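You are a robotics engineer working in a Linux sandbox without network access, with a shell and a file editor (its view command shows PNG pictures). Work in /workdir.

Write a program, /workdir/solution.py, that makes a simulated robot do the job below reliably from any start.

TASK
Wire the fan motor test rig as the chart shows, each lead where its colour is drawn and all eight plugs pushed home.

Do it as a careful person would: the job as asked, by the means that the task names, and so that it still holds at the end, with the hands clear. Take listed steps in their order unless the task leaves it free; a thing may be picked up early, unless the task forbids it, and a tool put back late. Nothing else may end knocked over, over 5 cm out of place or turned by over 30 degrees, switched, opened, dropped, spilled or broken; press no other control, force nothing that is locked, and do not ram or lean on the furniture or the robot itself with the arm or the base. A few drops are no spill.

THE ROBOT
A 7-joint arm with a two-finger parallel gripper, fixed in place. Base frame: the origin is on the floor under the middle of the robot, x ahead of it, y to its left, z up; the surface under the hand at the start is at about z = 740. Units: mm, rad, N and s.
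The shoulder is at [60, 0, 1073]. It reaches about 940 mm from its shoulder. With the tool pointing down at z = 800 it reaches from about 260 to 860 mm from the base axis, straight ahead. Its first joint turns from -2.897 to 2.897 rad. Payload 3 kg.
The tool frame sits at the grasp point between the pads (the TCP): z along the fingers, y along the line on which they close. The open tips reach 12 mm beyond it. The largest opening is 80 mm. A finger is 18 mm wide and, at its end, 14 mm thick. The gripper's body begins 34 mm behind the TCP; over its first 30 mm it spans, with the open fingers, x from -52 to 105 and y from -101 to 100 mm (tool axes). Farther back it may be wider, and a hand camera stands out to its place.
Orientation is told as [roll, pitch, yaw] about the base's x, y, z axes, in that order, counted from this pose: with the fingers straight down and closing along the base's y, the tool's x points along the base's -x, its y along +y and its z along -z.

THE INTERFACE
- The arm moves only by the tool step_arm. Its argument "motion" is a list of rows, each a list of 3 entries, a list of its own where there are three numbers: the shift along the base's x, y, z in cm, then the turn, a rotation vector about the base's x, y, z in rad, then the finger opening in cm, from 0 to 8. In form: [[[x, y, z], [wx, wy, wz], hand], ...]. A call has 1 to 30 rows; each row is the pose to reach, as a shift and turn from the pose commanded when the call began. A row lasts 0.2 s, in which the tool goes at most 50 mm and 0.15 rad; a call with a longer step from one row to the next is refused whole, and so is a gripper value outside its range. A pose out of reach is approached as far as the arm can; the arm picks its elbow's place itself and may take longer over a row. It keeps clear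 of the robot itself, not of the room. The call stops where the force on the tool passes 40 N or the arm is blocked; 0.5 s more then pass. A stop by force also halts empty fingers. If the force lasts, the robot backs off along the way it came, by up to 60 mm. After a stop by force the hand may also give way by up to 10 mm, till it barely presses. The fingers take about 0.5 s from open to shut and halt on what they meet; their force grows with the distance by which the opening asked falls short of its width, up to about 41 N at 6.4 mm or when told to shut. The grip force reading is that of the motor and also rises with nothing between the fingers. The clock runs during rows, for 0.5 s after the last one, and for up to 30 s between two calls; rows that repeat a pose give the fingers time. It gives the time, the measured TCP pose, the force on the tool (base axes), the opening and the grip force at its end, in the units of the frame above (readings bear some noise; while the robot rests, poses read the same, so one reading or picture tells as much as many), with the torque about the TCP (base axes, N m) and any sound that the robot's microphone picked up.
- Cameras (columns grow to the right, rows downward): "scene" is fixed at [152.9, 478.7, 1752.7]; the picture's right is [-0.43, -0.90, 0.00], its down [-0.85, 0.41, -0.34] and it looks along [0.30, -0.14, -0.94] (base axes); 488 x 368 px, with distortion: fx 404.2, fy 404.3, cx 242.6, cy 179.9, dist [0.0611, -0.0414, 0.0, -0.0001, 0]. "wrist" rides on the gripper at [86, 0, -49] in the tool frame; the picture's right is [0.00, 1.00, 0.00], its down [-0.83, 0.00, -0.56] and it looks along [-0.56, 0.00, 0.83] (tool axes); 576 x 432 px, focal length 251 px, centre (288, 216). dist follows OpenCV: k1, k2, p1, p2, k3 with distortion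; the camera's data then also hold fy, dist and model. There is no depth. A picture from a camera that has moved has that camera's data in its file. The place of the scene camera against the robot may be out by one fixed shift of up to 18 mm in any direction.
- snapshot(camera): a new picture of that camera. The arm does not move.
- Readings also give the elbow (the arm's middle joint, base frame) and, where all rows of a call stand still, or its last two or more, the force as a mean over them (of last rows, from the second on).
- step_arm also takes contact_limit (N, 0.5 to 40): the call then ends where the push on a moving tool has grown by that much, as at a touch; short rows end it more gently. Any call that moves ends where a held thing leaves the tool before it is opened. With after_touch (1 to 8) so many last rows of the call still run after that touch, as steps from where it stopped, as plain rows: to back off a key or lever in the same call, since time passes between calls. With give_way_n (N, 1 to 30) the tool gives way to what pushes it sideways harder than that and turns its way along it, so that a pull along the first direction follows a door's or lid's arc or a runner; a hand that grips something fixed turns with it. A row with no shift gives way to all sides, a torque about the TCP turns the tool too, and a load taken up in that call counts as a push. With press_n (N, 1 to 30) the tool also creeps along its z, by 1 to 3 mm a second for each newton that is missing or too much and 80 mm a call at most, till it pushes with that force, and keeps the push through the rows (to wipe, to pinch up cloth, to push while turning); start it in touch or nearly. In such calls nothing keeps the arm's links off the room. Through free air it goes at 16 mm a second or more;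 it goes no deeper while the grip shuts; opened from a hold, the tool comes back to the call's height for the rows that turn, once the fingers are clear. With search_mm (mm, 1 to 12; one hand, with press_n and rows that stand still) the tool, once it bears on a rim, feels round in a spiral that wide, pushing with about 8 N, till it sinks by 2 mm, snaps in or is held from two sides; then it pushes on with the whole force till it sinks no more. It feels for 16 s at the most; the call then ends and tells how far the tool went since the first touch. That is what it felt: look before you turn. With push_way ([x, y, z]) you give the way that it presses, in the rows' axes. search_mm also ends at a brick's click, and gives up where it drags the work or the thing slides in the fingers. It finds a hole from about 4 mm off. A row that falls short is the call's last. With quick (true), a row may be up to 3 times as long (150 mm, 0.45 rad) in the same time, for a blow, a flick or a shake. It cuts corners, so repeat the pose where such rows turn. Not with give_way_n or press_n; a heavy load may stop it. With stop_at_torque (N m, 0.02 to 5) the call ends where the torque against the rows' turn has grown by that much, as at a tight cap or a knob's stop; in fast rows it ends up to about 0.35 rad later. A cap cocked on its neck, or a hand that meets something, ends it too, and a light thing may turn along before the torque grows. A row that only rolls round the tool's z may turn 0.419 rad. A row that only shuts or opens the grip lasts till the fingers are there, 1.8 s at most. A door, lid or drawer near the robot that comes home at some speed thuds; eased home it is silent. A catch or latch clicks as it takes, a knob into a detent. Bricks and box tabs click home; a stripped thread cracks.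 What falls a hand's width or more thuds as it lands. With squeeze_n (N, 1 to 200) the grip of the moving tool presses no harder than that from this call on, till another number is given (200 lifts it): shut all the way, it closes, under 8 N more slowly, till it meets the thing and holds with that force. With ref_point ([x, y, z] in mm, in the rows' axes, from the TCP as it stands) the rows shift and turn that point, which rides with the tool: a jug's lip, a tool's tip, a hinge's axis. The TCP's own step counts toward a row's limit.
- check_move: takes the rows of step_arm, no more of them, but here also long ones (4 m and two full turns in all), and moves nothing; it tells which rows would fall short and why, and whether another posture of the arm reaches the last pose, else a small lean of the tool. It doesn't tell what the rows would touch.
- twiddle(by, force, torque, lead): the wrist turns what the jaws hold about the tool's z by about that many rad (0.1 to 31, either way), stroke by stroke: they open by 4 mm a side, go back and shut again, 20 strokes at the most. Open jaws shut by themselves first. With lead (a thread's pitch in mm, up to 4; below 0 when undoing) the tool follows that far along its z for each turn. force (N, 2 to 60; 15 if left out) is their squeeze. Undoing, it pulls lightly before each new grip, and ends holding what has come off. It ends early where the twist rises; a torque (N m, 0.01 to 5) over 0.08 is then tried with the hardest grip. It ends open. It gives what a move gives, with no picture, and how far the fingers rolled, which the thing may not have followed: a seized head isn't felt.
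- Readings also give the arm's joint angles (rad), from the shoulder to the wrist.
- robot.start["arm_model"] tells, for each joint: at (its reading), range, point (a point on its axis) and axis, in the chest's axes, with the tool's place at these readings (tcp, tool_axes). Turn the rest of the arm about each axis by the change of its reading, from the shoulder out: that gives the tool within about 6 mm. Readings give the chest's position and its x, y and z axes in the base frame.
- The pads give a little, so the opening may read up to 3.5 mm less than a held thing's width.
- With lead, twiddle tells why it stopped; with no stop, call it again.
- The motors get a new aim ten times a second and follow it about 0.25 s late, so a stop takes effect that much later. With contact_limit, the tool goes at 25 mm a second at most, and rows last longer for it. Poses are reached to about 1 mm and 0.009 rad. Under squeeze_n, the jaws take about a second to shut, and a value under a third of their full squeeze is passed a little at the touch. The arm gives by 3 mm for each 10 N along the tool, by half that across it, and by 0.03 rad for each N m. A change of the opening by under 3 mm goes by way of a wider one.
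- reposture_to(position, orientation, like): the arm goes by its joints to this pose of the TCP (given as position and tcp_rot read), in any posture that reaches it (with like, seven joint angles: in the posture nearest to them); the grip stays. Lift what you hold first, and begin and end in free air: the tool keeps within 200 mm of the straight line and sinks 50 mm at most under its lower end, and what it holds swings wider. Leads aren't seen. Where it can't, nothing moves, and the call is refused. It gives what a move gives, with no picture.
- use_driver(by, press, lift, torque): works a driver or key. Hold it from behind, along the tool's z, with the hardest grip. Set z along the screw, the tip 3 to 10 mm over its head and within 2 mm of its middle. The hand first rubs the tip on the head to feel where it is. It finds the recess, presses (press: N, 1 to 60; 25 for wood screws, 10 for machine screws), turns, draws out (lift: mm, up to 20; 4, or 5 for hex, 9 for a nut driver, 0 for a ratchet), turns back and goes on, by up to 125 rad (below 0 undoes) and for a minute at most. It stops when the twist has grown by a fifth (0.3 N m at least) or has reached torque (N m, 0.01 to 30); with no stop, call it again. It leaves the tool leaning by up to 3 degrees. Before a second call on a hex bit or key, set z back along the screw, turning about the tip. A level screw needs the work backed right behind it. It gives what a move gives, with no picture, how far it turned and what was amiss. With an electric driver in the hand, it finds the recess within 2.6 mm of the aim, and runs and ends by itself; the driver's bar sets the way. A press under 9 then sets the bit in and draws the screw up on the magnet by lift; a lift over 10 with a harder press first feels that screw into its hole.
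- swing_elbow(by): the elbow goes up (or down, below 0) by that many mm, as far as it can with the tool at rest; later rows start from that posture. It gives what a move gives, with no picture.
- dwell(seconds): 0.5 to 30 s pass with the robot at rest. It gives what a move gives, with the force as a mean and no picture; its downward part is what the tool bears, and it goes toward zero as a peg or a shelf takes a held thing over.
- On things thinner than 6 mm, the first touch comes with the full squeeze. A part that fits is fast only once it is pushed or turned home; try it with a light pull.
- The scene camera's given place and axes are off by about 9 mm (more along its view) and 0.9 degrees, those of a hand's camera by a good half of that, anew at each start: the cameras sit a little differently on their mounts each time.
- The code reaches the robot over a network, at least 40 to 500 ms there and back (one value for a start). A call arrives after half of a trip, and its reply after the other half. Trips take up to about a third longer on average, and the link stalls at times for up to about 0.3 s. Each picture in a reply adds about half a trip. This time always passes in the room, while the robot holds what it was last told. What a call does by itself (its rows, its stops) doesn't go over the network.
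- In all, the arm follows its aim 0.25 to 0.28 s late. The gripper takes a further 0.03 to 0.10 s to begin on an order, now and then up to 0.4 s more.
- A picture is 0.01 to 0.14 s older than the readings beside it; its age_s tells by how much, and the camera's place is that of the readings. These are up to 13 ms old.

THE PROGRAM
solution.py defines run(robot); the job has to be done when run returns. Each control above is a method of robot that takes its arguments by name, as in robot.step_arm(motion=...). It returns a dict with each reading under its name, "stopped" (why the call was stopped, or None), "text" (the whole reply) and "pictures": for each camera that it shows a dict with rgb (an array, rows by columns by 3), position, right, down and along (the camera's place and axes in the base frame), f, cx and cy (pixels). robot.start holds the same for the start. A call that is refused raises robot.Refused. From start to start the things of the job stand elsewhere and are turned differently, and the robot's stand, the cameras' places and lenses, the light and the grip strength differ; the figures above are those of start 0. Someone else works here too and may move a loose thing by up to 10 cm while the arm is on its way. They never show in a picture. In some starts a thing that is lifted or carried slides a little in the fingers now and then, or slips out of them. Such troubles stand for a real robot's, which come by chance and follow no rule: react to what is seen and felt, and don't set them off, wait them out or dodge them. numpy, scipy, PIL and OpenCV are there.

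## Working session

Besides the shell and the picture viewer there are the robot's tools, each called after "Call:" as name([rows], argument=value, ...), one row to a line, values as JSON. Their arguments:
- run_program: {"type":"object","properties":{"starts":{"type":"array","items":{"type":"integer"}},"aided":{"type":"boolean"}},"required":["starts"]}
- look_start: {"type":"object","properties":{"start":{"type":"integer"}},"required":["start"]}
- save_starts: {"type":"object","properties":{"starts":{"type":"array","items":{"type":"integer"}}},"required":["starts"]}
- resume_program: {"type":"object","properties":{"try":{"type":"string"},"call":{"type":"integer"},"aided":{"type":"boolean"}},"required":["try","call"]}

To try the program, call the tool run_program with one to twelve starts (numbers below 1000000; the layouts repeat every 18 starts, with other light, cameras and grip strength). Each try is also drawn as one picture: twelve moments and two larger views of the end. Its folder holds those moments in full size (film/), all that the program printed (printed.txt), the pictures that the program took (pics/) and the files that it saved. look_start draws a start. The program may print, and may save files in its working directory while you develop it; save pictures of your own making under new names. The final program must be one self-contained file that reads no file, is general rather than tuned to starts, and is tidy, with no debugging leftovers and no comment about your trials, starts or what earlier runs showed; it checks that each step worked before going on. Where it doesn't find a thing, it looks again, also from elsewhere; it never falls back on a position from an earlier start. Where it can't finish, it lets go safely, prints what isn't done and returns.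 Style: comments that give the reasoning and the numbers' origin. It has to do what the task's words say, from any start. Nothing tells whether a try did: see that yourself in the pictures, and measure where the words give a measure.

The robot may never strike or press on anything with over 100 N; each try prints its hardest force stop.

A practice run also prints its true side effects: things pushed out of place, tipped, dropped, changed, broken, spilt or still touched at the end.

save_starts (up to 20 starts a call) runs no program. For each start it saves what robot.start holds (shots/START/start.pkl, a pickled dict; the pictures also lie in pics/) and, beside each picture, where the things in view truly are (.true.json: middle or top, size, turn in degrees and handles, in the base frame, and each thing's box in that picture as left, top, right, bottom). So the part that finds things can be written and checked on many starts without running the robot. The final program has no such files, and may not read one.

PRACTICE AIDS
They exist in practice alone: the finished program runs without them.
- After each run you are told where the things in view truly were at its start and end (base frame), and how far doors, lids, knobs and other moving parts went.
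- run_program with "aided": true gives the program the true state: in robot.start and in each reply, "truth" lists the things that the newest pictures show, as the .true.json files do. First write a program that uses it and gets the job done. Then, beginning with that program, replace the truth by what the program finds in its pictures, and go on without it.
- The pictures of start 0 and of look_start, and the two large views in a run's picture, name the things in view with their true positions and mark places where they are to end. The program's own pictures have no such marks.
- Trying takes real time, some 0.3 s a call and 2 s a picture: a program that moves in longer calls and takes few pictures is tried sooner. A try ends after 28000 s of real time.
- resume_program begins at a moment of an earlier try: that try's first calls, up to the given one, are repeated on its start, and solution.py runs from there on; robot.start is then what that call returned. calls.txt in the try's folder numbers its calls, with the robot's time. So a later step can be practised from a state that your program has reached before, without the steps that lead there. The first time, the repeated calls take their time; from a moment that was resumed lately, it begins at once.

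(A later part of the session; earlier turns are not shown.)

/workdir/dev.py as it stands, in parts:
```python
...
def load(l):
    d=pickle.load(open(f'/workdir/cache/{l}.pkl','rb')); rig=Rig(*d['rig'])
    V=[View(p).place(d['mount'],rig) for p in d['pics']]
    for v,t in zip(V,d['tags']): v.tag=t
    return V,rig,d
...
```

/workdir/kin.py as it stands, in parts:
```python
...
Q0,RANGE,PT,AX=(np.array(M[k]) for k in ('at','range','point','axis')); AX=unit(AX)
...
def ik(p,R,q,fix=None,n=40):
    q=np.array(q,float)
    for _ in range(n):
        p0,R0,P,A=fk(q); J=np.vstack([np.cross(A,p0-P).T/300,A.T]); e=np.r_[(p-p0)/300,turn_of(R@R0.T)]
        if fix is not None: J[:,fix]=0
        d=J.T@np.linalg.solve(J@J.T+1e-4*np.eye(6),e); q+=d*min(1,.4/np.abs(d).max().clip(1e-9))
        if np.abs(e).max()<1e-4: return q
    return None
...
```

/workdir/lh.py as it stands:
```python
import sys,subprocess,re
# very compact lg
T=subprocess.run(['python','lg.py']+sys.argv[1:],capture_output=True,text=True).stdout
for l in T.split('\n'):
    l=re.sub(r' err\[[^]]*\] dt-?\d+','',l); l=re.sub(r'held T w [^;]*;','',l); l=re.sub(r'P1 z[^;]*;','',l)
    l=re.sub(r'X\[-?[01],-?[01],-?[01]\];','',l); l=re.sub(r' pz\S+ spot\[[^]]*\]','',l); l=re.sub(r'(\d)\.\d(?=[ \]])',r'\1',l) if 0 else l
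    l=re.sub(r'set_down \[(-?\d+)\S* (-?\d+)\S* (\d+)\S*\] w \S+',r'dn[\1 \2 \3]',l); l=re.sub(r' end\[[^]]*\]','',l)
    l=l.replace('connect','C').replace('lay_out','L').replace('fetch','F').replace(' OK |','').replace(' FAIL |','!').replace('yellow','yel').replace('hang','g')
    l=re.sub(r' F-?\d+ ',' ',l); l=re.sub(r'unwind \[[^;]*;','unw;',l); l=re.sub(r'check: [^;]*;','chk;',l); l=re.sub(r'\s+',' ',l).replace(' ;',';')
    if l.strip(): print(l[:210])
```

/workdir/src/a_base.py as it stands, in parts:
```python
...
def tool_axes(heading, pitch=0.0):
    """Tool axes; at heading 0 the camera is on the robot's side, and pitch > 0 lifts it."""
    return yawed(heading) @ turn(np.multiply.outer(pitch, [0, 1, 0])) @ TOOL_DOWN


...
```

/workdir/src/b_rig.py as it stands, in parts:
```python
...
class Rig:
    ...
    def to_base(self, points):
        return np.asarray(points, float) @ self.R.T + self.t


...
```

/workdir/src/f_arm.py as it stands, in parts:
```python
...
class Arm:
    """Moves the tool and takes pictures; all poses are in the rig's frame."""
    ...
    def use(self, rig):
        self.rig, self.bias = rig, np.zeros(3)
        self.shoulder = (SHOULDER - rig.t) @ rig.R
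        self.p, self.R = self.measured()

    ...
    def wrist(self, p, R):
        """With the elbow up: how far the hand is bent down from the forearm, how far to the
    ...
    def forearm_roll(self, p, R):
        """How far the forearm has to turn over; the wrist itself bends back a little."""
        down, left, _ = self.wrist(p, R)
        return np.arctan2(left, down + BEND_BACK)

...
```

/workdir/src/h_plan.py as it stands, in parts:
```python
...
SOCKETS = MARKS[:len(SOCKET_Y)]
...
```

View /workdir/v/a.png

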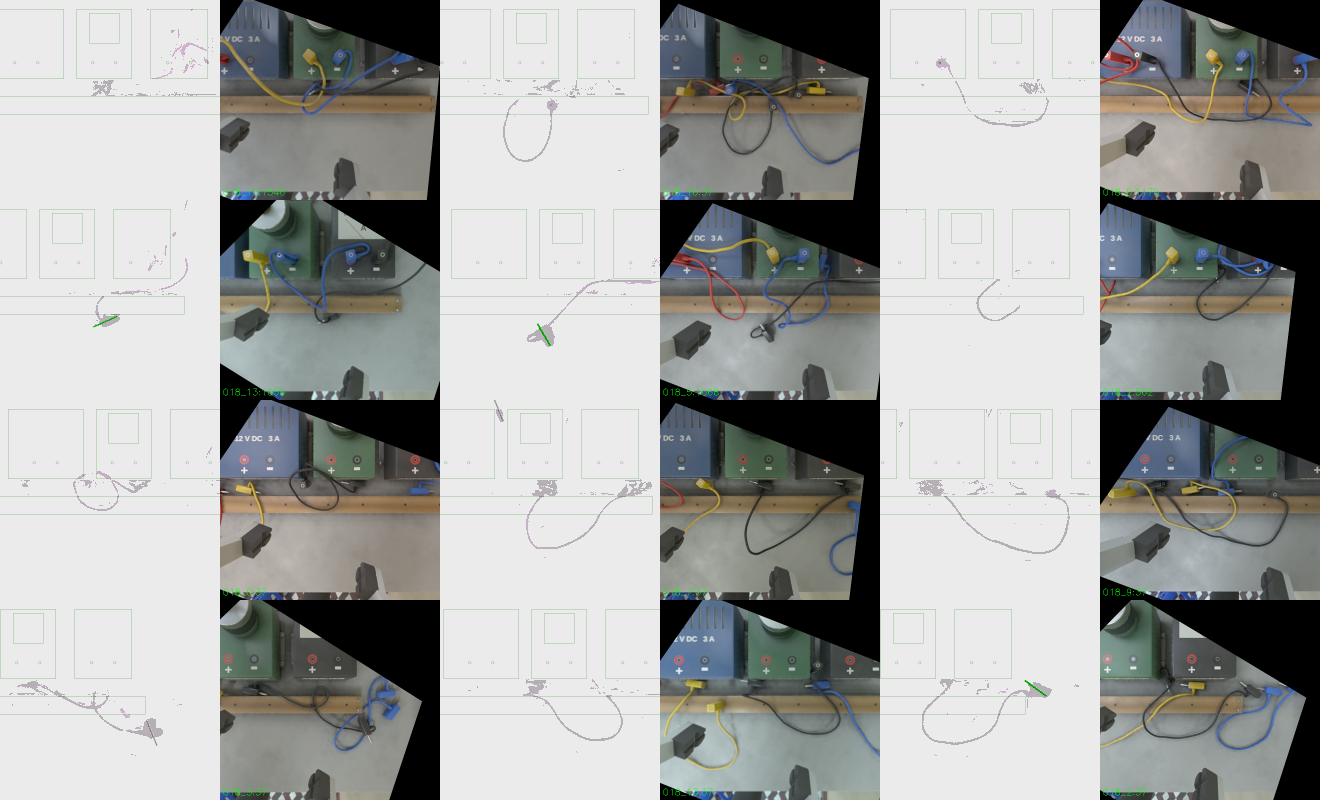

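```bash
cd /workdir && sed -i 's/(z > 10) \& (x < BOX_X\[1\])/(z > 10) \& (x < 80)/' src/c_sight.py && cat > t36.py <<'E'
from kin import *
class F: start=dict(tcp_rot=[0,0,0],position=[200,400,1000])
print(RANGE[4],RANGE[5],RANGE[6])
for l,s in ((9,4),(10,2),(16,4)):
    d=pickle.load(open(f'cache/{l}.pkl','rb')); rig=Rig(*d['rig']); arm=Arm(F); arm.use(rig)
    for h0,lean in ((180,76),(180,60),(0,-55)):
        o=[]
        p=SOCKETS[s]+[-6,0,29]; rad=np.degrees(np.arctan2(*(p-arm.shoulder)[1::-1]))
        for dh in (2,4,7,10,15):
            R=tool_axes(np.radians(h0+rad+dh),np.radians(lean)); down,left,_=arm.wrist(p,R)
            pb=rig.to_base(p); b=np.arctan2(pb[1],pb[0]-60); best=None
            for q5,q7 in product((2.6,-2.6),(-2,0,2)):
                q=ik(pb,rig.R@R,[b,.3,0,2.2,q5,.8,q7],2)
                if q is not None and q[5]>0:
                    for k in (4,6): q[k]=(q[k]-RANGE[k].mean()+np.pi)%(2*np.pi)+RANGE[k].mean()-np.pi
                    best=q
            o.append('d%.2f l%.2f r%.2f q5 %.2f q7 %.1f'%(down,left,arm.forearm_roll(p,R),best[4],best[6]))
        print(l,s,lean,' | '.join(o[1:]))
E
python t36.py; grep -h "STEP connect.*a-76\|seat h\|insert True" -A1 runs/018_start[039]/log.txt | grep -- "-> True" | sed 's/.*q //' | awk '{gsub(/[][]/,""); if ($5>2||$5<-2) print $3,$5}' | tr '\n' ';'; grep -h "check:" runs/018_*/log.txt | cut -c1-200 | head -5
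```

```text
[-2.86  2.86] [-0.58  3.12] [-3.65  2.08]
9 4 76 d-1.27 l0.10 r3.03 q5 3.04 q7 0.0 | d-1.26 l0.17 r2.95 q5 2.96 q7 0.1 | d-1.25 l0.25 r2.87 q5 2.88 q7 0.1 | d-1.22 l0.37 r2.74 q5 2.75 q7 0.1
9 4 60 d-0.93 l0.08 r3.00 q5 3.01 q7 0.1 | d-0.92 l0.15 r2.89 q5 2.92 q7 0.1 | d-0.91 l0.21 r2.78 q5 2.82 q7 0.2 | d-0.88 l0.31 r2.61 q5 2.67 q7 0.3
9 4 -55 d-0.81 l0.08 r2.97 q5 2.99 q7 -3.0 | d-0.80 l0.14 r2.85 q5 2.88 q7 -3.0 | d-0.79 l0.19 r2.73 q5 2.78 q7 -2.9 | d-0.76 l0.29 r2.53 q5 2.61 q7 -2.8
10 2 76 d-1.42 l0.10 r3.05 q5 3.04 q7 0.0 | d-1.42 l0.18 r2.97 q5 2.96 q7 0.0 | d-1.41 l0.26 r2.90 q5 2.88 q7 0.1 | d-1.38 l0.39 r2.78 q5 2.75 q7 0.1
10 2 60 d-1.08 l0.09 r3.02 q5 3.02 q7 0.1 | d-1.07 l0.15 r2.93 q5 2.94 q7 0.1 | d-1.06 l0.22 r2.84 q5 2.85 q7 0.1 | d-1.02 l0.32 r2.69 q5 2.71 q7 0.2
10 2 -55 d-0.96 l0.08 r3.01 q5 3.01 q7 -3.1 | d-0.95 l0.14 r2.91 q5 2.92 q7 -3.0 | d-0.93 l0.20 r2.81 q5 2.83 q7 -3.0 | d-0.90 l0.30 r2.64 q5 2.68 q7 -2.9
16 4 76 d-1.01 l0.09 r3.00 q5 3.03 q7 0.1 | d-1.00 l0.16 r2.90 q5 2.94 q7 0.1 | d-0.99 l0.23 r2.79 q5 2.85 q7 0.2 | d-0.97 l0.35 r2.63 q5 2.71 q7 0.2
16 4 60 d-0.69 l0.08 r2.91 q5 2.96 q7 0.1 | d-0.68 l0.14 r2.74 q5 2.83 q7 0.2 | d-0.67 l0.20 r2.58 q5 2.70 q7 0.3 | d-0.64 l0.30 r2.35 q5 2.52 q7 0.5
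16 4 -55 d-0.57 l0.07 r2.82 q5 2.89 q7 -2.9 | d-0.57 l0.13 r2.60 q5 2.72 q7 -2.8 | d-0.56 l0.18 r2.41 q5 2.58 q7 -2.7 | d-0.53 l0.27 r2.15 q5 2.38 q7 -2.5
0.4 -2.6;-0.7 -2.7;-0.6 2.6;-0.4 2.1;-0.4 -2.8;0.4 -2.3;-0.7 2.7;0.2 2.9;-0.6 2.5;-0.4 2.7;0.9 2.1;0.6 -2.7;0. -2.4;
```

```bash
cd /workdir && python lh.py 018 0 2 7 9 13 f | grep -v " L " | cut -c1-230
```

```text
0 122! F red c5.1 at[-132 95 45] h158 t0 g169(hid0); w2.4; X[1,5,-5]; dn[-135 67 253]
0 491! F yel c5.8 at[-172 119 11] h-67 t0 g162(hid0); w2.8; X[1,4,-4]; dn[-152 121 246]
0 921! F red c4.3 at[-145 43 27] h147 t0 g136(hid0); w2.3; X[0,5,-3]; dn[-190 36 219]
0 962! C red c3.7 at[-147 50 9] h-31 t19 a-76 q0.6 s2.0 sock2; w13.2; seat h167 c2.8; insert F!; laid T [-180 80] h0
0 1158! F black c5.8 at[-111 -144 29] h133 t0 g147(hid60); w2.2; X[-1,5,-4]; dn[-111 -152 229]
0 1202! F black c6.7 at[-102 -163 40] h-12 t0 g137(hid61); w2.5; X[-2,6,-3]; dn[-134 -166 222]
0 1248! F black c6.7 at[-107 -159 57] h33 t0 g98(hid0); w2.3; X[-1,6,-2]; dn[-172 -190 183]
13 354! C blue c2.6 at[-173 -273 9] h73 t18 a-76 q0.7 s2.2 sock6; w13.3; seat h-174 c2.9; P15 z63.8 [2 -7 -33]; P28 z63.2; P15 z64.4 [-1 -6 1]; P28 z63.2; P15 z63.5 [-4 1 -2]; P28 z63.3; insert F!; carry_to FAI
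13 772! C black c3.4 at[-186 -140 7] h146 t13 a-76 q0.5 s1.7 sock7; w13.5; seat h-156 c2.5; P15 z97.9 [2 -6 -4]; P15 z98.2 [5 2 0]; P15 z81.7 [-1 -9 -15]; P28 z72.7; insert F!; laid T [-162 12] h135
13 884! C black c2.0 at[-152 -135 16] h-21 t21 a45 q0.5 s1.2 sock7; w13.9; stop: thud F [-0.5,0.5,-0.8] w 13.9; seat h12 c1.2; P15 z100.5 [-2 -6 -7]; P28 z79.7; P15 z79.5 [4 0 0]; P28 z79.0; P15 z80.6 [-3 -5 -7
13 949! C black c2.0 at[-178 -211 19] h-49 t27 a30 q0.5 s1.8 sock7; w13.7; seat h-36 c1.3; P15 z98.6 [-4 -4 -4]; P15 z92.0 [-1 -5 -8]; P28 z70.5; P15 z70.2 [5 1 0]; P28 z69.6; insert F!; X[-1,0,2]; carry_to FAI
13 1212! C black c3.8 at[-133 -74 7] h76 t29 a-60 q0.5 s1.1 sock3; take F! w 28.0 off [1.9 -0.2 12.8]
2 452! F yel c4.9 at[-130 -149 19] h-19 t0 g109(hid0); w2.8; X[5,-1,-3]; dn[-202 149 195]
2 550! F black c5.1 at[-88 -99 25] h12 t0 g199(hid97); w2.7; X[4,0,-5]; dn[-136 -56 284]
7 421! C red c2.3 at[-217 118 7] h79 t13 a-76 q0.7 s1.3 sock2; X[0,-2,3]; take F! w 28.4 off [0.1 -0.4 13.7]
7 455! C red c3.3 at[-225 117 7] h-92 t44 a45 q0.7 s1.4 sock2; take F! w 28.3 off [0.9 -0.7 13.8]
7 489! C red c3.7 at[-230 118 7] h91 t30 a-60 q0.7 s1.3 sock2; take F! w 28.7 off [0.2 0.6 10.9]
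7 723! C black c4.3 at[-198 -120 9] h78 t24 a-68 q0.5 s1.7 sock7; w13.2; seat h-149 c2.1; P15 z88.0 [-2 -6 -12]; P28 z85.3; P15 z99.5 [-2 5 0]; P15 z87.0 [0 2 -13]; P28 z85.0; insert F!; laid T [-174 -193] h74
7 846! C black c5.2 at[-170 -103 13] h102 t31 a-76 q0.6 s1.9 sock7; w18.2; seat h-174 c2.4; P15 z89.6 [-2 -2 -11]; P28 z86.1; X[0,1,2]; short [2.1 -249 103.8] wanted [0 -249 89.3] [0.8 0.9 -0.4 1.4 0.4 1 -0.5];
7 1026! F red c5.2 at[5 45 98] h155 t0 g239(hid0); w0.0
7 1062! C red c4.8 at[-56 133 22] h-37 t11 a-45 q0.5 s0.9 sock1; not seen; take F! w 28.1 off [-0.8 -1.3 44]
9 365! F yel c4.5 at[-148 55 17] h111 t0 g137(hid0); w2.7; X[-1,6,-4]; dn[-139 32 222]
9 408! F yel c4.2 at[-123 36 59] h2 t0 g68(hid0); w3.1; X[-1,-1,3]; dn[-177 48 62] X[-1,0,2]
9 451! F red c3.3 at[-31 204 87] h68 t0 g68(hid0); w0.0
```

```bash
cd /workdir; wc -l src/*.py; cat build.sh; cat short.py; cat src/f_arm.py
```

```text
    95 src/a_base.py
   136 src/b_rig.py
   179 src/c_sight.py
    41 src/c_wiring.py
   245 src/d_plug.py
    83 src/e_cable.py
   166 src/f_arm.py
   145 src/g_room.py
   266 src/h_plan.py
   436 src/i_job.py
   120 src/z_debug.py
  1912 total
#!/bin/bash
cd /workdir
python - "$@" <<'P'
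import glob,sys
files=sorted(glob.glob('src/[a-y]_*.py'))+[f if f!='debug' else 'src/z_debug.py' for f in sys.argv[1:]]
open('solution.py','w').write('\n\n'.join(open(f).read().rstrip('\n')+'\n' for f in files))
P
python -c "import ast;ast.parse(open('solution.py').read())" && wc -l solution.py
_CAP[:]=[32,12]
# From the arm's model: the shoulder, the sixth joint's place behind the TCP and beside
# the tool's axis, the two long links, and the fifth axis' angle to the forearm.
SHOULDER = np.array([60.0, 0.0, 1073.0])
WRIST_BACK, WRIST_ASIDE = 207.0, 88.0
UPPER_ARM, FOREARM, FOREARM_KINK = 326.6, 392.8, 0.21
# The last joint's range is centred this far to the left of the way the arm points.
MID_HEADING, HEADING_RANGE = np.pi / 4, 2.86
BEND_BACK = 0.35                           # of the 0.58 rad that the sixth joint has


class Arm:
    """Moves the tool and takes pictures; all poses are in the rig's frame."""

    def __init__(self, robot):
        self.robot, self.reply = robot, robot.start
        self.opening, self.mount = 80.0, np.zeros(6)
        self.use(Rig(0, 0, 0, 0))

    def use(self, rig):
        self.rig, self.bias = rig, np.zeros(3)
        self.shoulder = (SHOULDER - rig.t) @ rig.R
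        self.p, self.R = self.measured()

    def measured(self):
        R = Rotation.from_euler("xyz", self.reply["tcp_rot"]).as_matrix() @ TOOL_DOWN
        return (np.array(self.reply["position"]) - self.rig.t) @ self.rig.R + self.bias, self.rig.R.T @ R

    def wrist(self, p, R):
        """With the elbow up: how far the hand is bent down from the forearm, how far to the
        left, and the distance from shoulder to wrist."""
        out = p - WRIST_BACK * R[..., 2] - self.shoulder
        ahead = unit(out * [1, 1, 0])
        forward, left = (ahead * R[..., 2]).sum(-1), np.cross(ahead, R[..., 2])[..., 2]
        lean = np.arctan2(forward, -R[..., 2, 2])
        joint = (ahead * out).sum(-1) + 1j * out[..., 2] - WRIST_ASIDE * np.exp(1j * lean) * np.sqrt(1 - left ** 2)
        span = np.abs(joint)
        fold = np.arccos(np.clip((FOREARM ** 2 + span ** 2 - UPPER_ARM ** 2) / (2 * FOREARM * span), -1, 1))
        return np.pi / 2 + np.angle(joint) - fold - FOREARM_KINK - lean, np.arcsin(left), span

    def forearm_roll(self, p, R):
        """How far the forearm has to turn over; the wrist itself bends back a little."""
        down, left, _ = self.wrist(p, R)
        return np.arctan2(left, down + BEND_BACK)

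    def mid_heading(self, p, R):
        out = p - self.shoulder
        return np.arctan2(out[..., 1], out[..., 0]) + MID_HEADING - self.forearm_roll(p, R)

    def angles(self, p, R):
        """Heading and tilt vector of poses, and the last joint's angle from mid range."""
        lean = np.cross(-UP, R[..., 2])
        tilt = unit(lean) * np.arctan2(np.linalg.norm(lean, axis=-1), -R[..., 2, 2])[..., None]
        side = Rotation.from_rotvec(-tilt).apply(np.array(R[..., 1]))
        middle = self.mid_heading(p, R)
        off = (np.arctan2(-side[..., 0], side[..., 1]) - middle + np.pi) % (2 * np.pi) - np.pi
        return middle + off, tilt, off

    def upright(self, p, R, at):
        """Axes that point straight down at another place, turned as little as the wrist allows."""
        middle = self.mid_heading(at, TOOL_DOWN)
        return tool_axes(np.clip(self.angles(p, R)[0], middle - HEADING_RANGE + 0.6, middle + HEADING_RANGE - 0.6))

    def half_rolled(self, p, R):
        """Axes on the way to these, with the hand leaning sideways. Straight forwards, it would
        run into the wrist's stop; by this way round the forearm turns over instead."""
        tilt = self.angles(p, R)[1]
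        return yawed(np.copysign(0.9, self.forearm_roll(p, R))) @ turn(0.85 * unit(tilt) - tilt) @ R

    def strain(self, p, R):
        """0 for poses that are well within reach, over 1 for those beyond it."""
        down, left, span = self.wrist(p, R)
        stretch = (span - UPPER_ARM - FOREARM + 45) / 40
        twist = (np.abs(self.angles(p, R)[2]) - HEADING_RANGE + 0.7) / 0.55
        # The forearm turns by 164 degrees at most, so the hand can't bend far straight back.
        back = np.minimum((-down - 0.15) / 0.35, (0.55 - np.abs(left)) / 0.3)
        return np.maximum(np.maximum(stretch, twist), np.maximum(back, 0))

    @property
    def wound(self):
        """Whether the elbow or the forearm has turned far aside, which brings joints near their ends."""
        joints = self.reply["joint angles"]
        return abs(joints[2]) > 0.8 or abs(joints[4]) > 1.3

    def steps(self, poses, length, angle, start=None):
        """Poses along straight lines through the given ones, at most so far apart."""
        out, (p0, R0) = [], start or (self.p, self.R)
        for p1, R1 in poses:
            (h0, t0, _), (h1, t1, _) = self.angles(p0, R0), self.angles(p1, R1)
            swing = np.hypot(h1 - h0, 1.1 * np.linalg.norm(t1 - t0)) * (1 + 0.15 * np.linalg.norm(t1 - t0))
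            count = max(1, int(np.ceil(max(np.linalg.norm(p1 - p0) / length, swing / angle))))
            out += [(p0 + s * (p1 - p0), turn(t0 + s * (t1 - t0)) @ tool_axes(h0 + s * (h1 - h0)))
                    for s in np.arange(1, count + 1) / count]
            p0, R0 = p1, R1
        return out

    def rows(self, poses):
        rows, last = [], np.array([0.0, 0.0, 0.0, 1.0])
        for p, R in poses:
            # The quaternion keeps its sign, so that the vectors go on smoothly past half a turn.
            quaternion = Rotation.from_matrix(R @ self.R.T).as_quat()
            last = quaternion * np.copysign(1, quaternion @ last)
            vector = unit(last[:3]) * 2 * np.arctan2(np.linalg.norm(last[:3]), last[3])
            rows.append([(self.rig.R @ (p - self.p) / 10).tolist(), (self.rig.R @ vector).tolist(), self.opening / 10])
        return rows

    def can(self, poses):
        """Whether the arm, from where it is, gets through all these poses."""
        return "would fall short" not in self.robot.check_move(motion=self.rows(self.steps(poses, 400, 0.9)[:30]))

    def go(self, *poses, step=45.0, rest=0, **options):
        """Move through the poses, by step mm a row at most. False if the move ended early."""
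        todo = self.steps(poses or [(self.p, self.R)], step, 0.14)
        todo += todo[-1:] * rest
        while todo:
            # 20 rows turn by less than half a turn, so that their vectors are unambiguous.
            count = 20 if np.linalg.norm(turn_of(todo[:20][-1][1] @ self.R.T)) > 1.0 else 30
            part, todo = todo[:count], todo[count:]
            self.reply = self.robot.step_arm(motion=self.rows(part), **options)
            p, R = self.measured()
            if (self.reply["stopped"] or np.linalg.norm(p - part[-1][0]) > 9
                    or np.linalg.norm(turn_of(R @ part[-1][1].T)) > 0.07):
                self.p, self.R = p, R
                return False
            self.p, self.R = part[-1]
        return True

    def shift(self, by, **options):
        return self.go((self.p + by, self.R), **options)

    def grip(self, opening):
        """Set the fingers' opening and give the width that they come to."""
        self.opening = opening
        # A stop by force halts the fingers too.
        self.go(rest=3) or self.go(rest=3)
        return self.width

    @property
    def width(self):
        return self.reply["grip_width"]

    def press(self, force, search=None):
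        """Push straight down with this force, feeling round for a hole if asked. True at a snap."""
        options = {"search_mm": search} if search else {}
        self.reply = self.robot.step_arm(motion=self.rows([(self.p, self.R)] * 10), press_n=force,
                                         push_way=[0, 0, -1], **options)
        self.p, self.R = self.measured()
        return "snap" in self.reply["text"]

    def picture(self):
        """A placed view from the hand; it also corrects where the tool is taken to be."""
        view = View(self.robot.snapshot(camera="wrist")["pictures"]["wrist"]).place(self.mount, self.rig)
        self.bias = self.bias + view.tool_p - self.measured()[0]
        self.p, self.R = view.tool_p, view.tool_R
        return view

    def unwind(self, p):
        """Come to p, pointing down, with the elbow up and the wrist in mid range."""
        target = self.rig.to_base(p)
        bearing = float(np.arctan2(target[1] - SHOULDER[1], target[0] - SHOULDER[0]))
        try:
            self.reply = self.robot.reposture_to(position=target.tolist(), orientation=[0.0, 0.0, bearing],
                                                 like=[bearing, 0.2, 0.0, 2.2, 0.0, 0.75, 0.8])
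        except self.robot.Refused:
            return False
        self.p, self.R = self.measured()
        return True
```

```bash
cd /workdir; cat src/i_job.py
```

```text
CRUISE = 150.0                             # the TCP's height for crossing plugs, switch and motor
PARK = np.array([-230.0, 60.0, 280.0])     # high over the middle of the open table
# Where the camera stands for a survey: place, heading and pitch in degrees. One row looks
# from the front, the other from behind, down into the gap between rail and boxes.
STATIONS = ([((-250, -300, 250), -15, 10)] + [((-240, y, 250), 0, 10) for y in (-150, 0, 150, 300)]
            + [((-190, 380, 250), 0, 0)] + [((-45, y, 240), 165 + y / 12, 22) for y in (360, 210, 70, -70, -200, -320)])
# The pads give, so a plug reads 13 mm by its sides and up to 19 by its edges, a cable about 2.
PLUG_WIDTHS, CABLE_WIDTHS = (11.5, 20.0), (0.7, 6.0)
FINGERTIP = 12.3                           # beyond the TCP, measured by touching the table
TABLE_LOW, TABLE_HIGH = np.array([-300.0, -470.0, 2.0]), np.array([150.0, 470.0, 124.0])


class Stuck(Exception):
    """The job can't be carried on."""


def raised(p, height):
    return np.array([p[0], p[1], max(p[2], height)])


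def camera_pose(place, heading, pitch):
    R = tool_axes(np.radians(heading), np.radians(pitch))
    return place - R @ CAMERA_AT, R


class Job:
    def __init__(self, robot):
        self.robot, self.arm, self.scene = robot, Arm(robot), Scene()
        self.wiring, self.views = {}, {}
        self.failures, self.detours = [], Counter()

    def planner(self):
        return Planner(self.arm, self.scene, self.wiring, self.failures, self.detours)

    # ----- getting about

    def unrolling(self, p, R):
        """From a pose with the forearm turned over, the way to an upright hand over the open table."""
        arm = self.arm
        if abs(arm.forearm_roll(p, R)) < 1.6:
            return []
        at, half = np.array([-120, np.clip(p[1], -170, 330), CRUISE + 25]), arm.half_rolled(p, R)
        return [(at, half), (at, arm.upright(at, half, at))]

    def route(self, p, R):
        """The shortest of a few ways to a pose that keeps clear of the wall, the chart and the rig."""
        arm = self.arm

        def room(poses):
            points, axes = (np.array(column) for column in zip(*poses))
            return np.minimum(*FIXED.clearance(points, axes, arm.opening)).min()

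        def inward(q):
            return np.array([min(q[0], -150), np.clip(q[1], -260, 330), max(q[2], CRUISE + 30)])

        leaving, arriving = self.unrolling(arm.p, arm.R), [(p, R)] + self.unrolling(p, R)
        first, last = ([(arm.p, arm.R)] + leaving)[-1], arriving[-1]
        a, b = inward(first[0]), inward(last[0])
        ways = ([], [(a, first[1])], [(b, last[1])], [(a, first[1]), (b, last[1])],
                [(a, arm.upright(*first, a)), (b, arm.upright(*last, b))])
        need = min(20, room([first, last]) - 1)
        way = next((way for way in ways if room(arm.steps(way + [last], 15, 0.1, first)) > need), ways[-1])
        return leaving + way + arriving[::-1]

    def travel(self, p, R, **options):
        """Bring the empty hand to a pose, by way of the cruising height."""
        arm = self.arm
        for _ in range(2):
            self.rise()
            if arm.go(*self.route(raised(p, CRUISE), R), (p, R), **options):
                return True
            self.unwind()
        return False

    def rise(self):
        arm = self.arm
        if arm.p[2] < CRUISE - 25:
            arm.go((raised(arm.p, CRUISE - 15), arm.R))

    def unwind(self):
        """Give the arm a fresh posture, away from the rig."""
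        arm = self.arm
        self.rise()
        arm.go(*self.route(PARK, arm.upright(arm.p, arm.R, PARK)))
        arm.unwind(PARK)

    # ----- looking

    def pictures(self, poses):
        self.arm.opening = 80.0
        return [self.arm.picture() for p, R in poses if self.travel(p, R, rest=2)]

    def spot(self):
        """Spot the rig in the first pictures, or else in new ones with the hand lifted and turned."""
        arm, pictures = self.arm, self.robot.start["pictures"]
        for heading in (0.8, -0.8, 1.6, None):
            score, rig = max((spot_rig(View(picture)) for picture in pictures.values()), key=lambda found: found[0])
            if score > 0.25:
                return rig
            if heading is None:
                raise Stuck("the rig was not found")
            arm.go((raised(arm.p, TABLE_Z + 400), tool_axes(heading)), rest=2)
            pictures = {name: self.robot.snapshot(camera=name)["pictures"][name] for name in ("scene", "wrist")}

    def locate(self):
        """Find the rig, then calibrate the hand's camera on it during a first survey."""
        arm = self.arm
        arm.use(self.spot())
        for y in (0, 80, -80):
            above = self.pictures([camera_pose((-250, y, 380), 0, 10)])
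            for view in above:
                headings = arm.rig.pose[3] + np.radians(np.arange(-6, 6.1, 0.5))
                arm.use(match_rig(view.place(arm.mount, Rig(0, 0, 0, 0)), arm.rig.t, 60, headings, 2.0)[1])
            self.visit(STATIONS[:6])
            aside = self.pictures([camera_pose((-110, 150, 240), 90, 10)])
            self.visit(STATIONS[6:])
            rig, mount, agree = calibrate([*above, *aside, *self.views.values()], arm.rig, arm.mount)
            # These views show some 100 marks; a fit to the wrong place agrees with a handful.
            if agree > 50:
                arm.mount = mount
                arm.use(rig)
                return self.scene.update([read_colours(view, 80.0) for view in self.views.values()], TABLE_LOW, TABLE_HIGH)
        raise Stuck("the rig's sockets were not made out")

    def read_wiring(self):
        """Read the chart from high enough for the fingers to be out of the way."""
        for (x, z, pitch), y in product([(-200, 430, -20), (-150, 390, -28)], (40, 140, -60)):
            for view in self.pictures([camera_pose((x, y, z), 0, pitch)]):
                self.wiring = read_chart(view) or {}
                if self.wiring:
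                    return
        raise Stuck("the chart could not be read")

    def visit(self, stations):
        for station in stations:
            self.views.pop(station, None)
            for view in self.pictures([camera_pose(*station)]):
                self.views[station] = view

    def survey(self, y_low=-470, y_high=470):
        """Look over the table again between these limits."""
        stations = [s for s in STATIONS if y_low - 130 < s[0][1] < y_high + 130]
        if self.arm.angles(self.arm.p, self.arm.R)[0] > np.pi / 2:
            stations.reverse()
        self.visit(stations)
        views = [read_colours(self.views[station], 80.0) for station in stations if station in self.views]
        low, high = TABLE_LOW.copy(), TABLE_HIGH.copy()
        low[1], high[1] = max(y_low, low[1]), min(y_high, high[1])
        # Black on black is hard to see, so a finger decides whether a plug has come out.
        if not all([self.press_home(socket) for socket in self.scene.unseen(views, low[1], high[1])]):
            return self.survey()
        self.scene.update(views, low, high)

    def look_closely(self, point):
        """Look at one place from three more sides, the hand standing as near above it as there is room."""
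        arm, poses = self.arm, []
        shifts = lattice(np.arange(-120, 1, 15), np.arange(-60, 121, 15), [0])
        for heading in (-60, 15, 95):
            R = np.repeat([tool_axes(np.radians(heading), np.radians(8))], len(shifts), 0)
            p = raised(point + 90 * UP, CRUISE - 10) + shifts + 15 * R[0, :, 0] * [-1, -1, 0]
            cost = (np.linalg.norm(shifts, axis=1) + 1000 * (np.minimum(*FIXED.clearance(p, R, 80.0)) < 15)
                    + 1000 * (arm.strain(p, R) > 0.7))
            if cost.min() < 1000:
                poses.append((p[np.argmin(cost)], R[0]))
        if arm.angles(arm.p, arm.R)[0] > 1.0:
            poses.reverse()
        views = [read_colours(view, 80.0) for view in self.pictures(poses)]
        views += [view for view in self.views.values() if abs(view.t[1] - point[1]) < 170]
        centre = np.round(point / CELL) * CELL
        self.scene.update(views, np.maximum(centre - [70, 70, 1000], TABLE_LOW),
                          np.minimum(centre + [70, 70, 1000], TABLE_HIGH))

    def sees(self, colour, points):
        """Whether a new picture shows this colour at these points."""
        view = read_colours(self.arm.picture(), self.arm.width)
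        # Gloss and shadow hide much of a black lead, so some of the points have to do.
        votes = sample(cv2.dilate(view.votes, np.ones((9, 9), "u1")), view.project(points[None]))[0]
        seen = in_sight(view, points)
        return (votes[seen, COLOURS.index(colour)] > -0.2).sum() >= 0.25 * seen.sum()

    def check_hold(self, step):
        """Whether the plug still shows between the fingers. If it has slid across the camera's
        line of sight, which is all that one picture can tell, the hold is set right."""
        arm = self.arm
        arm.go(rest=2)
        if not PLUG_WIDTHS[0] < arm.width < PLUG_WIDTHS[1]:
            return False
        view = read_colours(arm.picture(), arm.width)
        view.hand[:], view.floor[:] = False, 0
        R = arm.R @ step.hold[1].T
        centre = arm.p - R @ step.hold[0]
        across = unit(np.cross(arm.R[:, 1], centre - view.t))
        belief = np.diag([10.0] * 3 + [100.0] * 3)
        belief[:3, :3] -= 9.94 * np.outer(across, across)
        # Gloss can fake an edge, so a pose farther off has to fit clearly better.
        plug = max((fit_plug(Plug(step.colour, centre + slid * across, R), [view], belief) for slid in (0, -6, 6)),
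                   key=lambda fit: fit.quality - 0.025 * np.linalg.norm(fit.centre - centre))
        if plug.quality > 0.5 and np.linalg.norm(plug.centre - centre) > 2.5:
            centre = plug.centre
            step.hold = ((arm.p - centre) @ R, step.hold[1])
        body = centre + lattice(np.linspace(-12, 10, 5), [-4.5, 4.5], [-4.5, 4.5]) @ R.T
        return COLOURS[np.argmax(sample(view.tint, view.project(body)).mean(0))] == step.colour

    # ----- taking hold and letting go

    def take(self, step, opening, marks):
        """Come down on a grasp, if the marks still show the lead there, and shut the fingers."""
        arm = self.arm
        arm.opening = opening
        if not self.travel(raised(step.p + 45 * UP, CRUISE), step.R):
            return False
        if not arm.can([(step.p, step.R)]):
            self.unwind()
            if not (self.travel(raised(step.p + 45 * UP, CRUISE), step.R) and arm.can([(step.p, step.R)])):
                return False
        if not (arm.go((step.p + 45 * UP, step.R), step=20, rest=2) and self.sees(step.colour, marks)):
            return False
        if arm.go((step.p + 6 * UP, step.R), contact_limit=6):
            arm.go((step.p, step.R), step=1.5, rest=1, contact_limit=4)
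        # A cable under a fingertip stops it 4 mm early, which may still do.
        if np.linalg.norm(arm.p - step.p) > 5:
            return False
        arm.grip(0.0)
        return True

    def carry(self, *poses):
        """Move with a lead in the hand; a snag ends the move before the pull does harm."""
        return self.arm.go(*poses, step=20, contact_limit=8)

    def carry_to(self, places, way_to):
        """Carry the held plug to the first of these places that the arm can get to."""
        arm = self.arm
        if not self.carry((raised(arm.p, CRUISE - 25), arm.R)):
            return None
        for place in places[:12:2]:
            way, last = way_to(place)
            if arm.can(way + last):
                return place if self.carry(*way) else None
        return None

    def release(self, opening):
        self.arm.grip(opening)
        self.arm.go((raised(self.arm.p + 30 * UP, CRUISE - 15), self.arm.R), step=15)

    def set_down(self):
        """Lower what is held, where the hand is, and let go of it."""
        arm, firm = self.arm, self.scene.firm()
        drop = min(min(firm.clearance(arm.p, arm.R, PLUG_OPENING)) - 6, firm.above(arm.p, wide=True) - 25)
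        if drop > 0:
            arm.shift(-drop * UP, contact_limit=4)
        self.release(PLUG_OPENING)

    def pick_plug(self, step):
        arm = self.arm
        if not self.take(step, PLUG_OPENING, step.plug.at(np.linspace(-10, 14, 7), 0, 0)):
            return False
        # Where the fingers stopped early, they hold the plug higher up.
        short = (arm.p - step.p)[2] * step.R[2] * [1, 0, 1]
        step.hold = (step.hold[0] + step.hold[1] @ short, step.hold[1])
        if not (PLUG_WIDTHS[0] < arm.width < PLUG_WIDTHS[1] and self.carry((arm.p + 25 * UP, arm.R))
                and self.check_hold(step)):
            arm.go((step.p + 2 * UP, step.R), contact_limit=4)
            self.release(PLUG_OPENING)
            return False
        self.scene.loose.remove(step.plug)
        return True

    def lay_plug(self, step):
        """Lay the held plug on the open table and let go of it."""
        arm = self.arm
        berth = arm.width > PLUG_WIDTHS[0] and self.carry_to(self.planner().berths(step), lambda berth: (
            self.route(raised(berth.p, CRUISE - 30), berth.R) + [(berth.p + 25 * UP, berth.R)], [(berth.p, berth.R)]))
        if not berth:
            self.set_down()
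            return False
        arm.go((berth.p + 2 * UP, berth.R), step=3, contact_limit=3)
        self.release(PLUG_OPENING)
        return True

    # ----- the three kinds of step

    def lay_out(self, step):
        return self.pick_plug(step) and self.lay_plug(step)

    def connect(self, step):
        if not self.pick_plug(step):
            return False
        connected = self.insert(step)
        if not self.arm.opening:
            self.lay_plug(step)
        return connected

    def insert(self, step):
        """Carry the held plug to its socket, feel the pin in and push it home."""
        arm, hover = self.arm, (PIN_LENGTH + 28) * UP
        seats = self.planner().seats(step.hold, step.socket, self.scene.firm(), arm.angles(arm.p, arm.R)[0])
        # Coming from the front keeps the cable from winding round plugs that are in.
        seat = self.carry_to(seats, lambda seat: (
            self.route(seat.p + hover + [-90, 0, 5], seat.R) + [(seat.p + hover, seat.R)], [(seat.p, seat.R)]))
        if not (seat and self.check_hold(step)):
            return False
        # The pads fix the pin across them, so it can only be off along them: turned about
        # the grip, or shifted. The search finds a hole from 4 mm off, so tries are 7 mm apart.
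        across = seat.R[:, 1]
        for side in (0, 1, -1):
            frame = turn(side * np.radians(3) * across) @ seat.frame
            tip = SOCKETS[step.socket] + 7 * side * np.cross(across, -UP)
            p, R = carried(tip - (HALF[0] + PIN_LENGTH) * frame[:, 0], frame, step.hold)
            if not (min(FIXED.clearance(p - PIN_LENGTH * UP, R, arm.width)) > 0 and arm.width > PLUG_WIDTHS[0]
                    and self.carry((p + 12 * UP, R))):
                return False
            arm.shift(-20 * UP, step=1.5, contact_limit=2)
            # The socket's spring takes up to 25 N, too much for a pin that is still on the rim.
            snapped = arm.press(15, search=5) or (arm.p[2] < p[2] - 5 and arm.press(28))
            arm.press(1)
            # With no snap, a pin that resists a light pull is in all the same.
            if snapped or not arm.go((raised(arm.p, p[2] + 12), arm.R), step=3, contact_limit=5):
                self.release(arm.width + 10)
                self.scene.seated[step.socket] = Plug(step.colour, SOCKETS[step.socket] + HALF[0] * UP, seat.frame)
                return snapped or self.press_home(step.socket)
        return False

    def press_home(self, socket):
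        """Push on a plug's tail with the shut fingers. The height tells whether it is home;
        if not, the plug counts as loose again."""
        arm, R = self.arm, tool_axes(0)
        home = SOCKETS[socket] + (2 * HALF[0] + FINGERTIP) * UP
        arm.opening = 0.0
        if self.travel(home + (PIN_LENGTH + 8) * UP, R):
            arm.picture()
            # The arm gives by 3 mm for each 10 N, so 9 mm too deep make about 25 N.
            arm.go((home + 3 * UP, R), step=3, contact_limit=25)
            arm.go((home - 9 * UP, R), step=1, rest=2, contact_limit=25)
        height = arm.measured()[0][2] - home[2]
        arm.go((raised(arm.p, CRUISE - 15), arm.R), step=15)
        arm.opening = PLUG_OPENING
        if abs(height) > 3:
            del self.scene.seated[socket]
        return abs(height) <= 3

    def fetch(self, step):
        arm, end = self.arm, step.end
        marks = end.cable.beads[np.linalg.norm(end.cable.beads - step.at, axis=1) < 15]
        if not self.take(step, CABLE_OPENING, marks):
            return False
        if not CABLE_WIDTHS[0] < arm.width < CABLE_WIDTHS[1]:
            self.release(CABLE_OPENING + 5)
            return False
        # The plug comes out best straight upwards, and then hangs clear of the boxes.
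        height = step.hang + 2 * HALF[0] + BOX_TOP
        top = np.array([min(end.at[0], max(arm.p[0], -20)), max(end.at[1], min(arm.p[1], -340)), height])
        if len(self.planner().free_sockets(step.colour)) == 1:
            slack = np.sqrt(max((LEAD_LENGTH - step.hang - 30) ** 2 - (height - end.other[2]) ** 2, 80 ** 2))
            apart = top[:2] - end.other[:2]
            top[:2] = end.other[:2] + apart * min(1, slack / np.linalg.norm(apart))
        if min(FIXED.clearance(top, arm.R, 0.0)) < 15:
            top[:2] = arm.p[:2]
        R = arm.upright(arm.p, arm.R, step.spot)
        laid = (self.carry((raised(arm.p + 12 * UP, 90), arm.R), (raised(top, arm.p[2] + 20), arm.R))
                and self.carry(*self.route(step.spot + height * UP, R))
                and self.carry((step.spot + (step.hang + 20) * UP, R), (step.rest + 30 * UP, R)))
        self.set_down()
        return laid

    # ----- the job

    def survey_lead(self, colour, *more):
        """Survey the stretch of the table where a lead was last seen, and these y as well."""
        ys = np.r_[self.scene.clouds[colour][:, 1], more]
        self.survey(CELL * (ys.min() // CELL) - 100, CELL * (ys.max() // CELL) + 100)

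    def next_step(self):
        """Choose a step, and look closely at its place. None if the closer look didn't bear it out."""
        rough = self.planner().choose()
        if rough is None:
            self.failures.clear()
            self.survey()
            return None
        self.look_closely(rough.at)
        if not (np.linalg.norm(self.scene.clouds[rough.colour] - rough.at, axis=1) < 10).any():
            self.survey_lead(rough.colour, rough.at[1])
        else:
            step = self.planner().choose(rough)
            if step and np.linalg.norm(step.at - rough.at) < 55:
                return step
        self.failures.append((rough.p, rough.R))
        return None

    def all_home(self):
        """Once all plugs are in, press each again: later work may have tugged at it."""
        if len(self.scene.seated) == len(SOCKETS) and not all([self.press_home(k) for k in range(len(SOCKETS))]):
            self.survey()
        return len(self.scene.seated) == len(SOCKETS)

    def work(self):
        self.locate()
        self.read_wiring()
        for _ in range(80):
            if self.all_home():
                return
            step = self.next_step()
            if step is None:
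                continue
            done = getattr(self, step.kind)(step)
            if not done or step.kind != "connect":
                self.failures.append((step.p, step.R))
            self.detours[step.colour] = 0 if done and step.kind == "connect" else self.detours[step.colour] + 1
            if not self.arm.opening:
                self.release(PLUG_OPENING)
            y = self.arm.p[1]
            self.rise()
            self.arm.go(*self.unrolling(self.arm.p, self.arm.R))
            if self.arm.wound:
                self.unwind()
            self.survey_lead(step.colour, y)
        raise Stuck("the attempts are used up")

    def finish(self):
        """Let go of whatever is held, and take the hand away from the rig."""
        if not self.arm.opening and self.arm.width > CABLE_WIDTHS[0]:
            self.set_down()
        if self.views:
            self.arm.opening = PLUG_OPENING
            self.travel(PARK, tool_axes(0))


def run(robot):
    job = Job(robot)
    try:
        job.work()
        print("All eight plugs are home:", {colour: [SOCKET_NAMES[k] for k in pair] for colour, pair in job.wiring.items()})
    except (Stuck, robot.Refused) as reason:
        print(f"Not done, because {reason}. No plug is home in:",
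              ", ".join(name for k, name in enumerate(SOCKET_NAMES) if k not in job.scene.seated))
    finally:
        job.finish()
```

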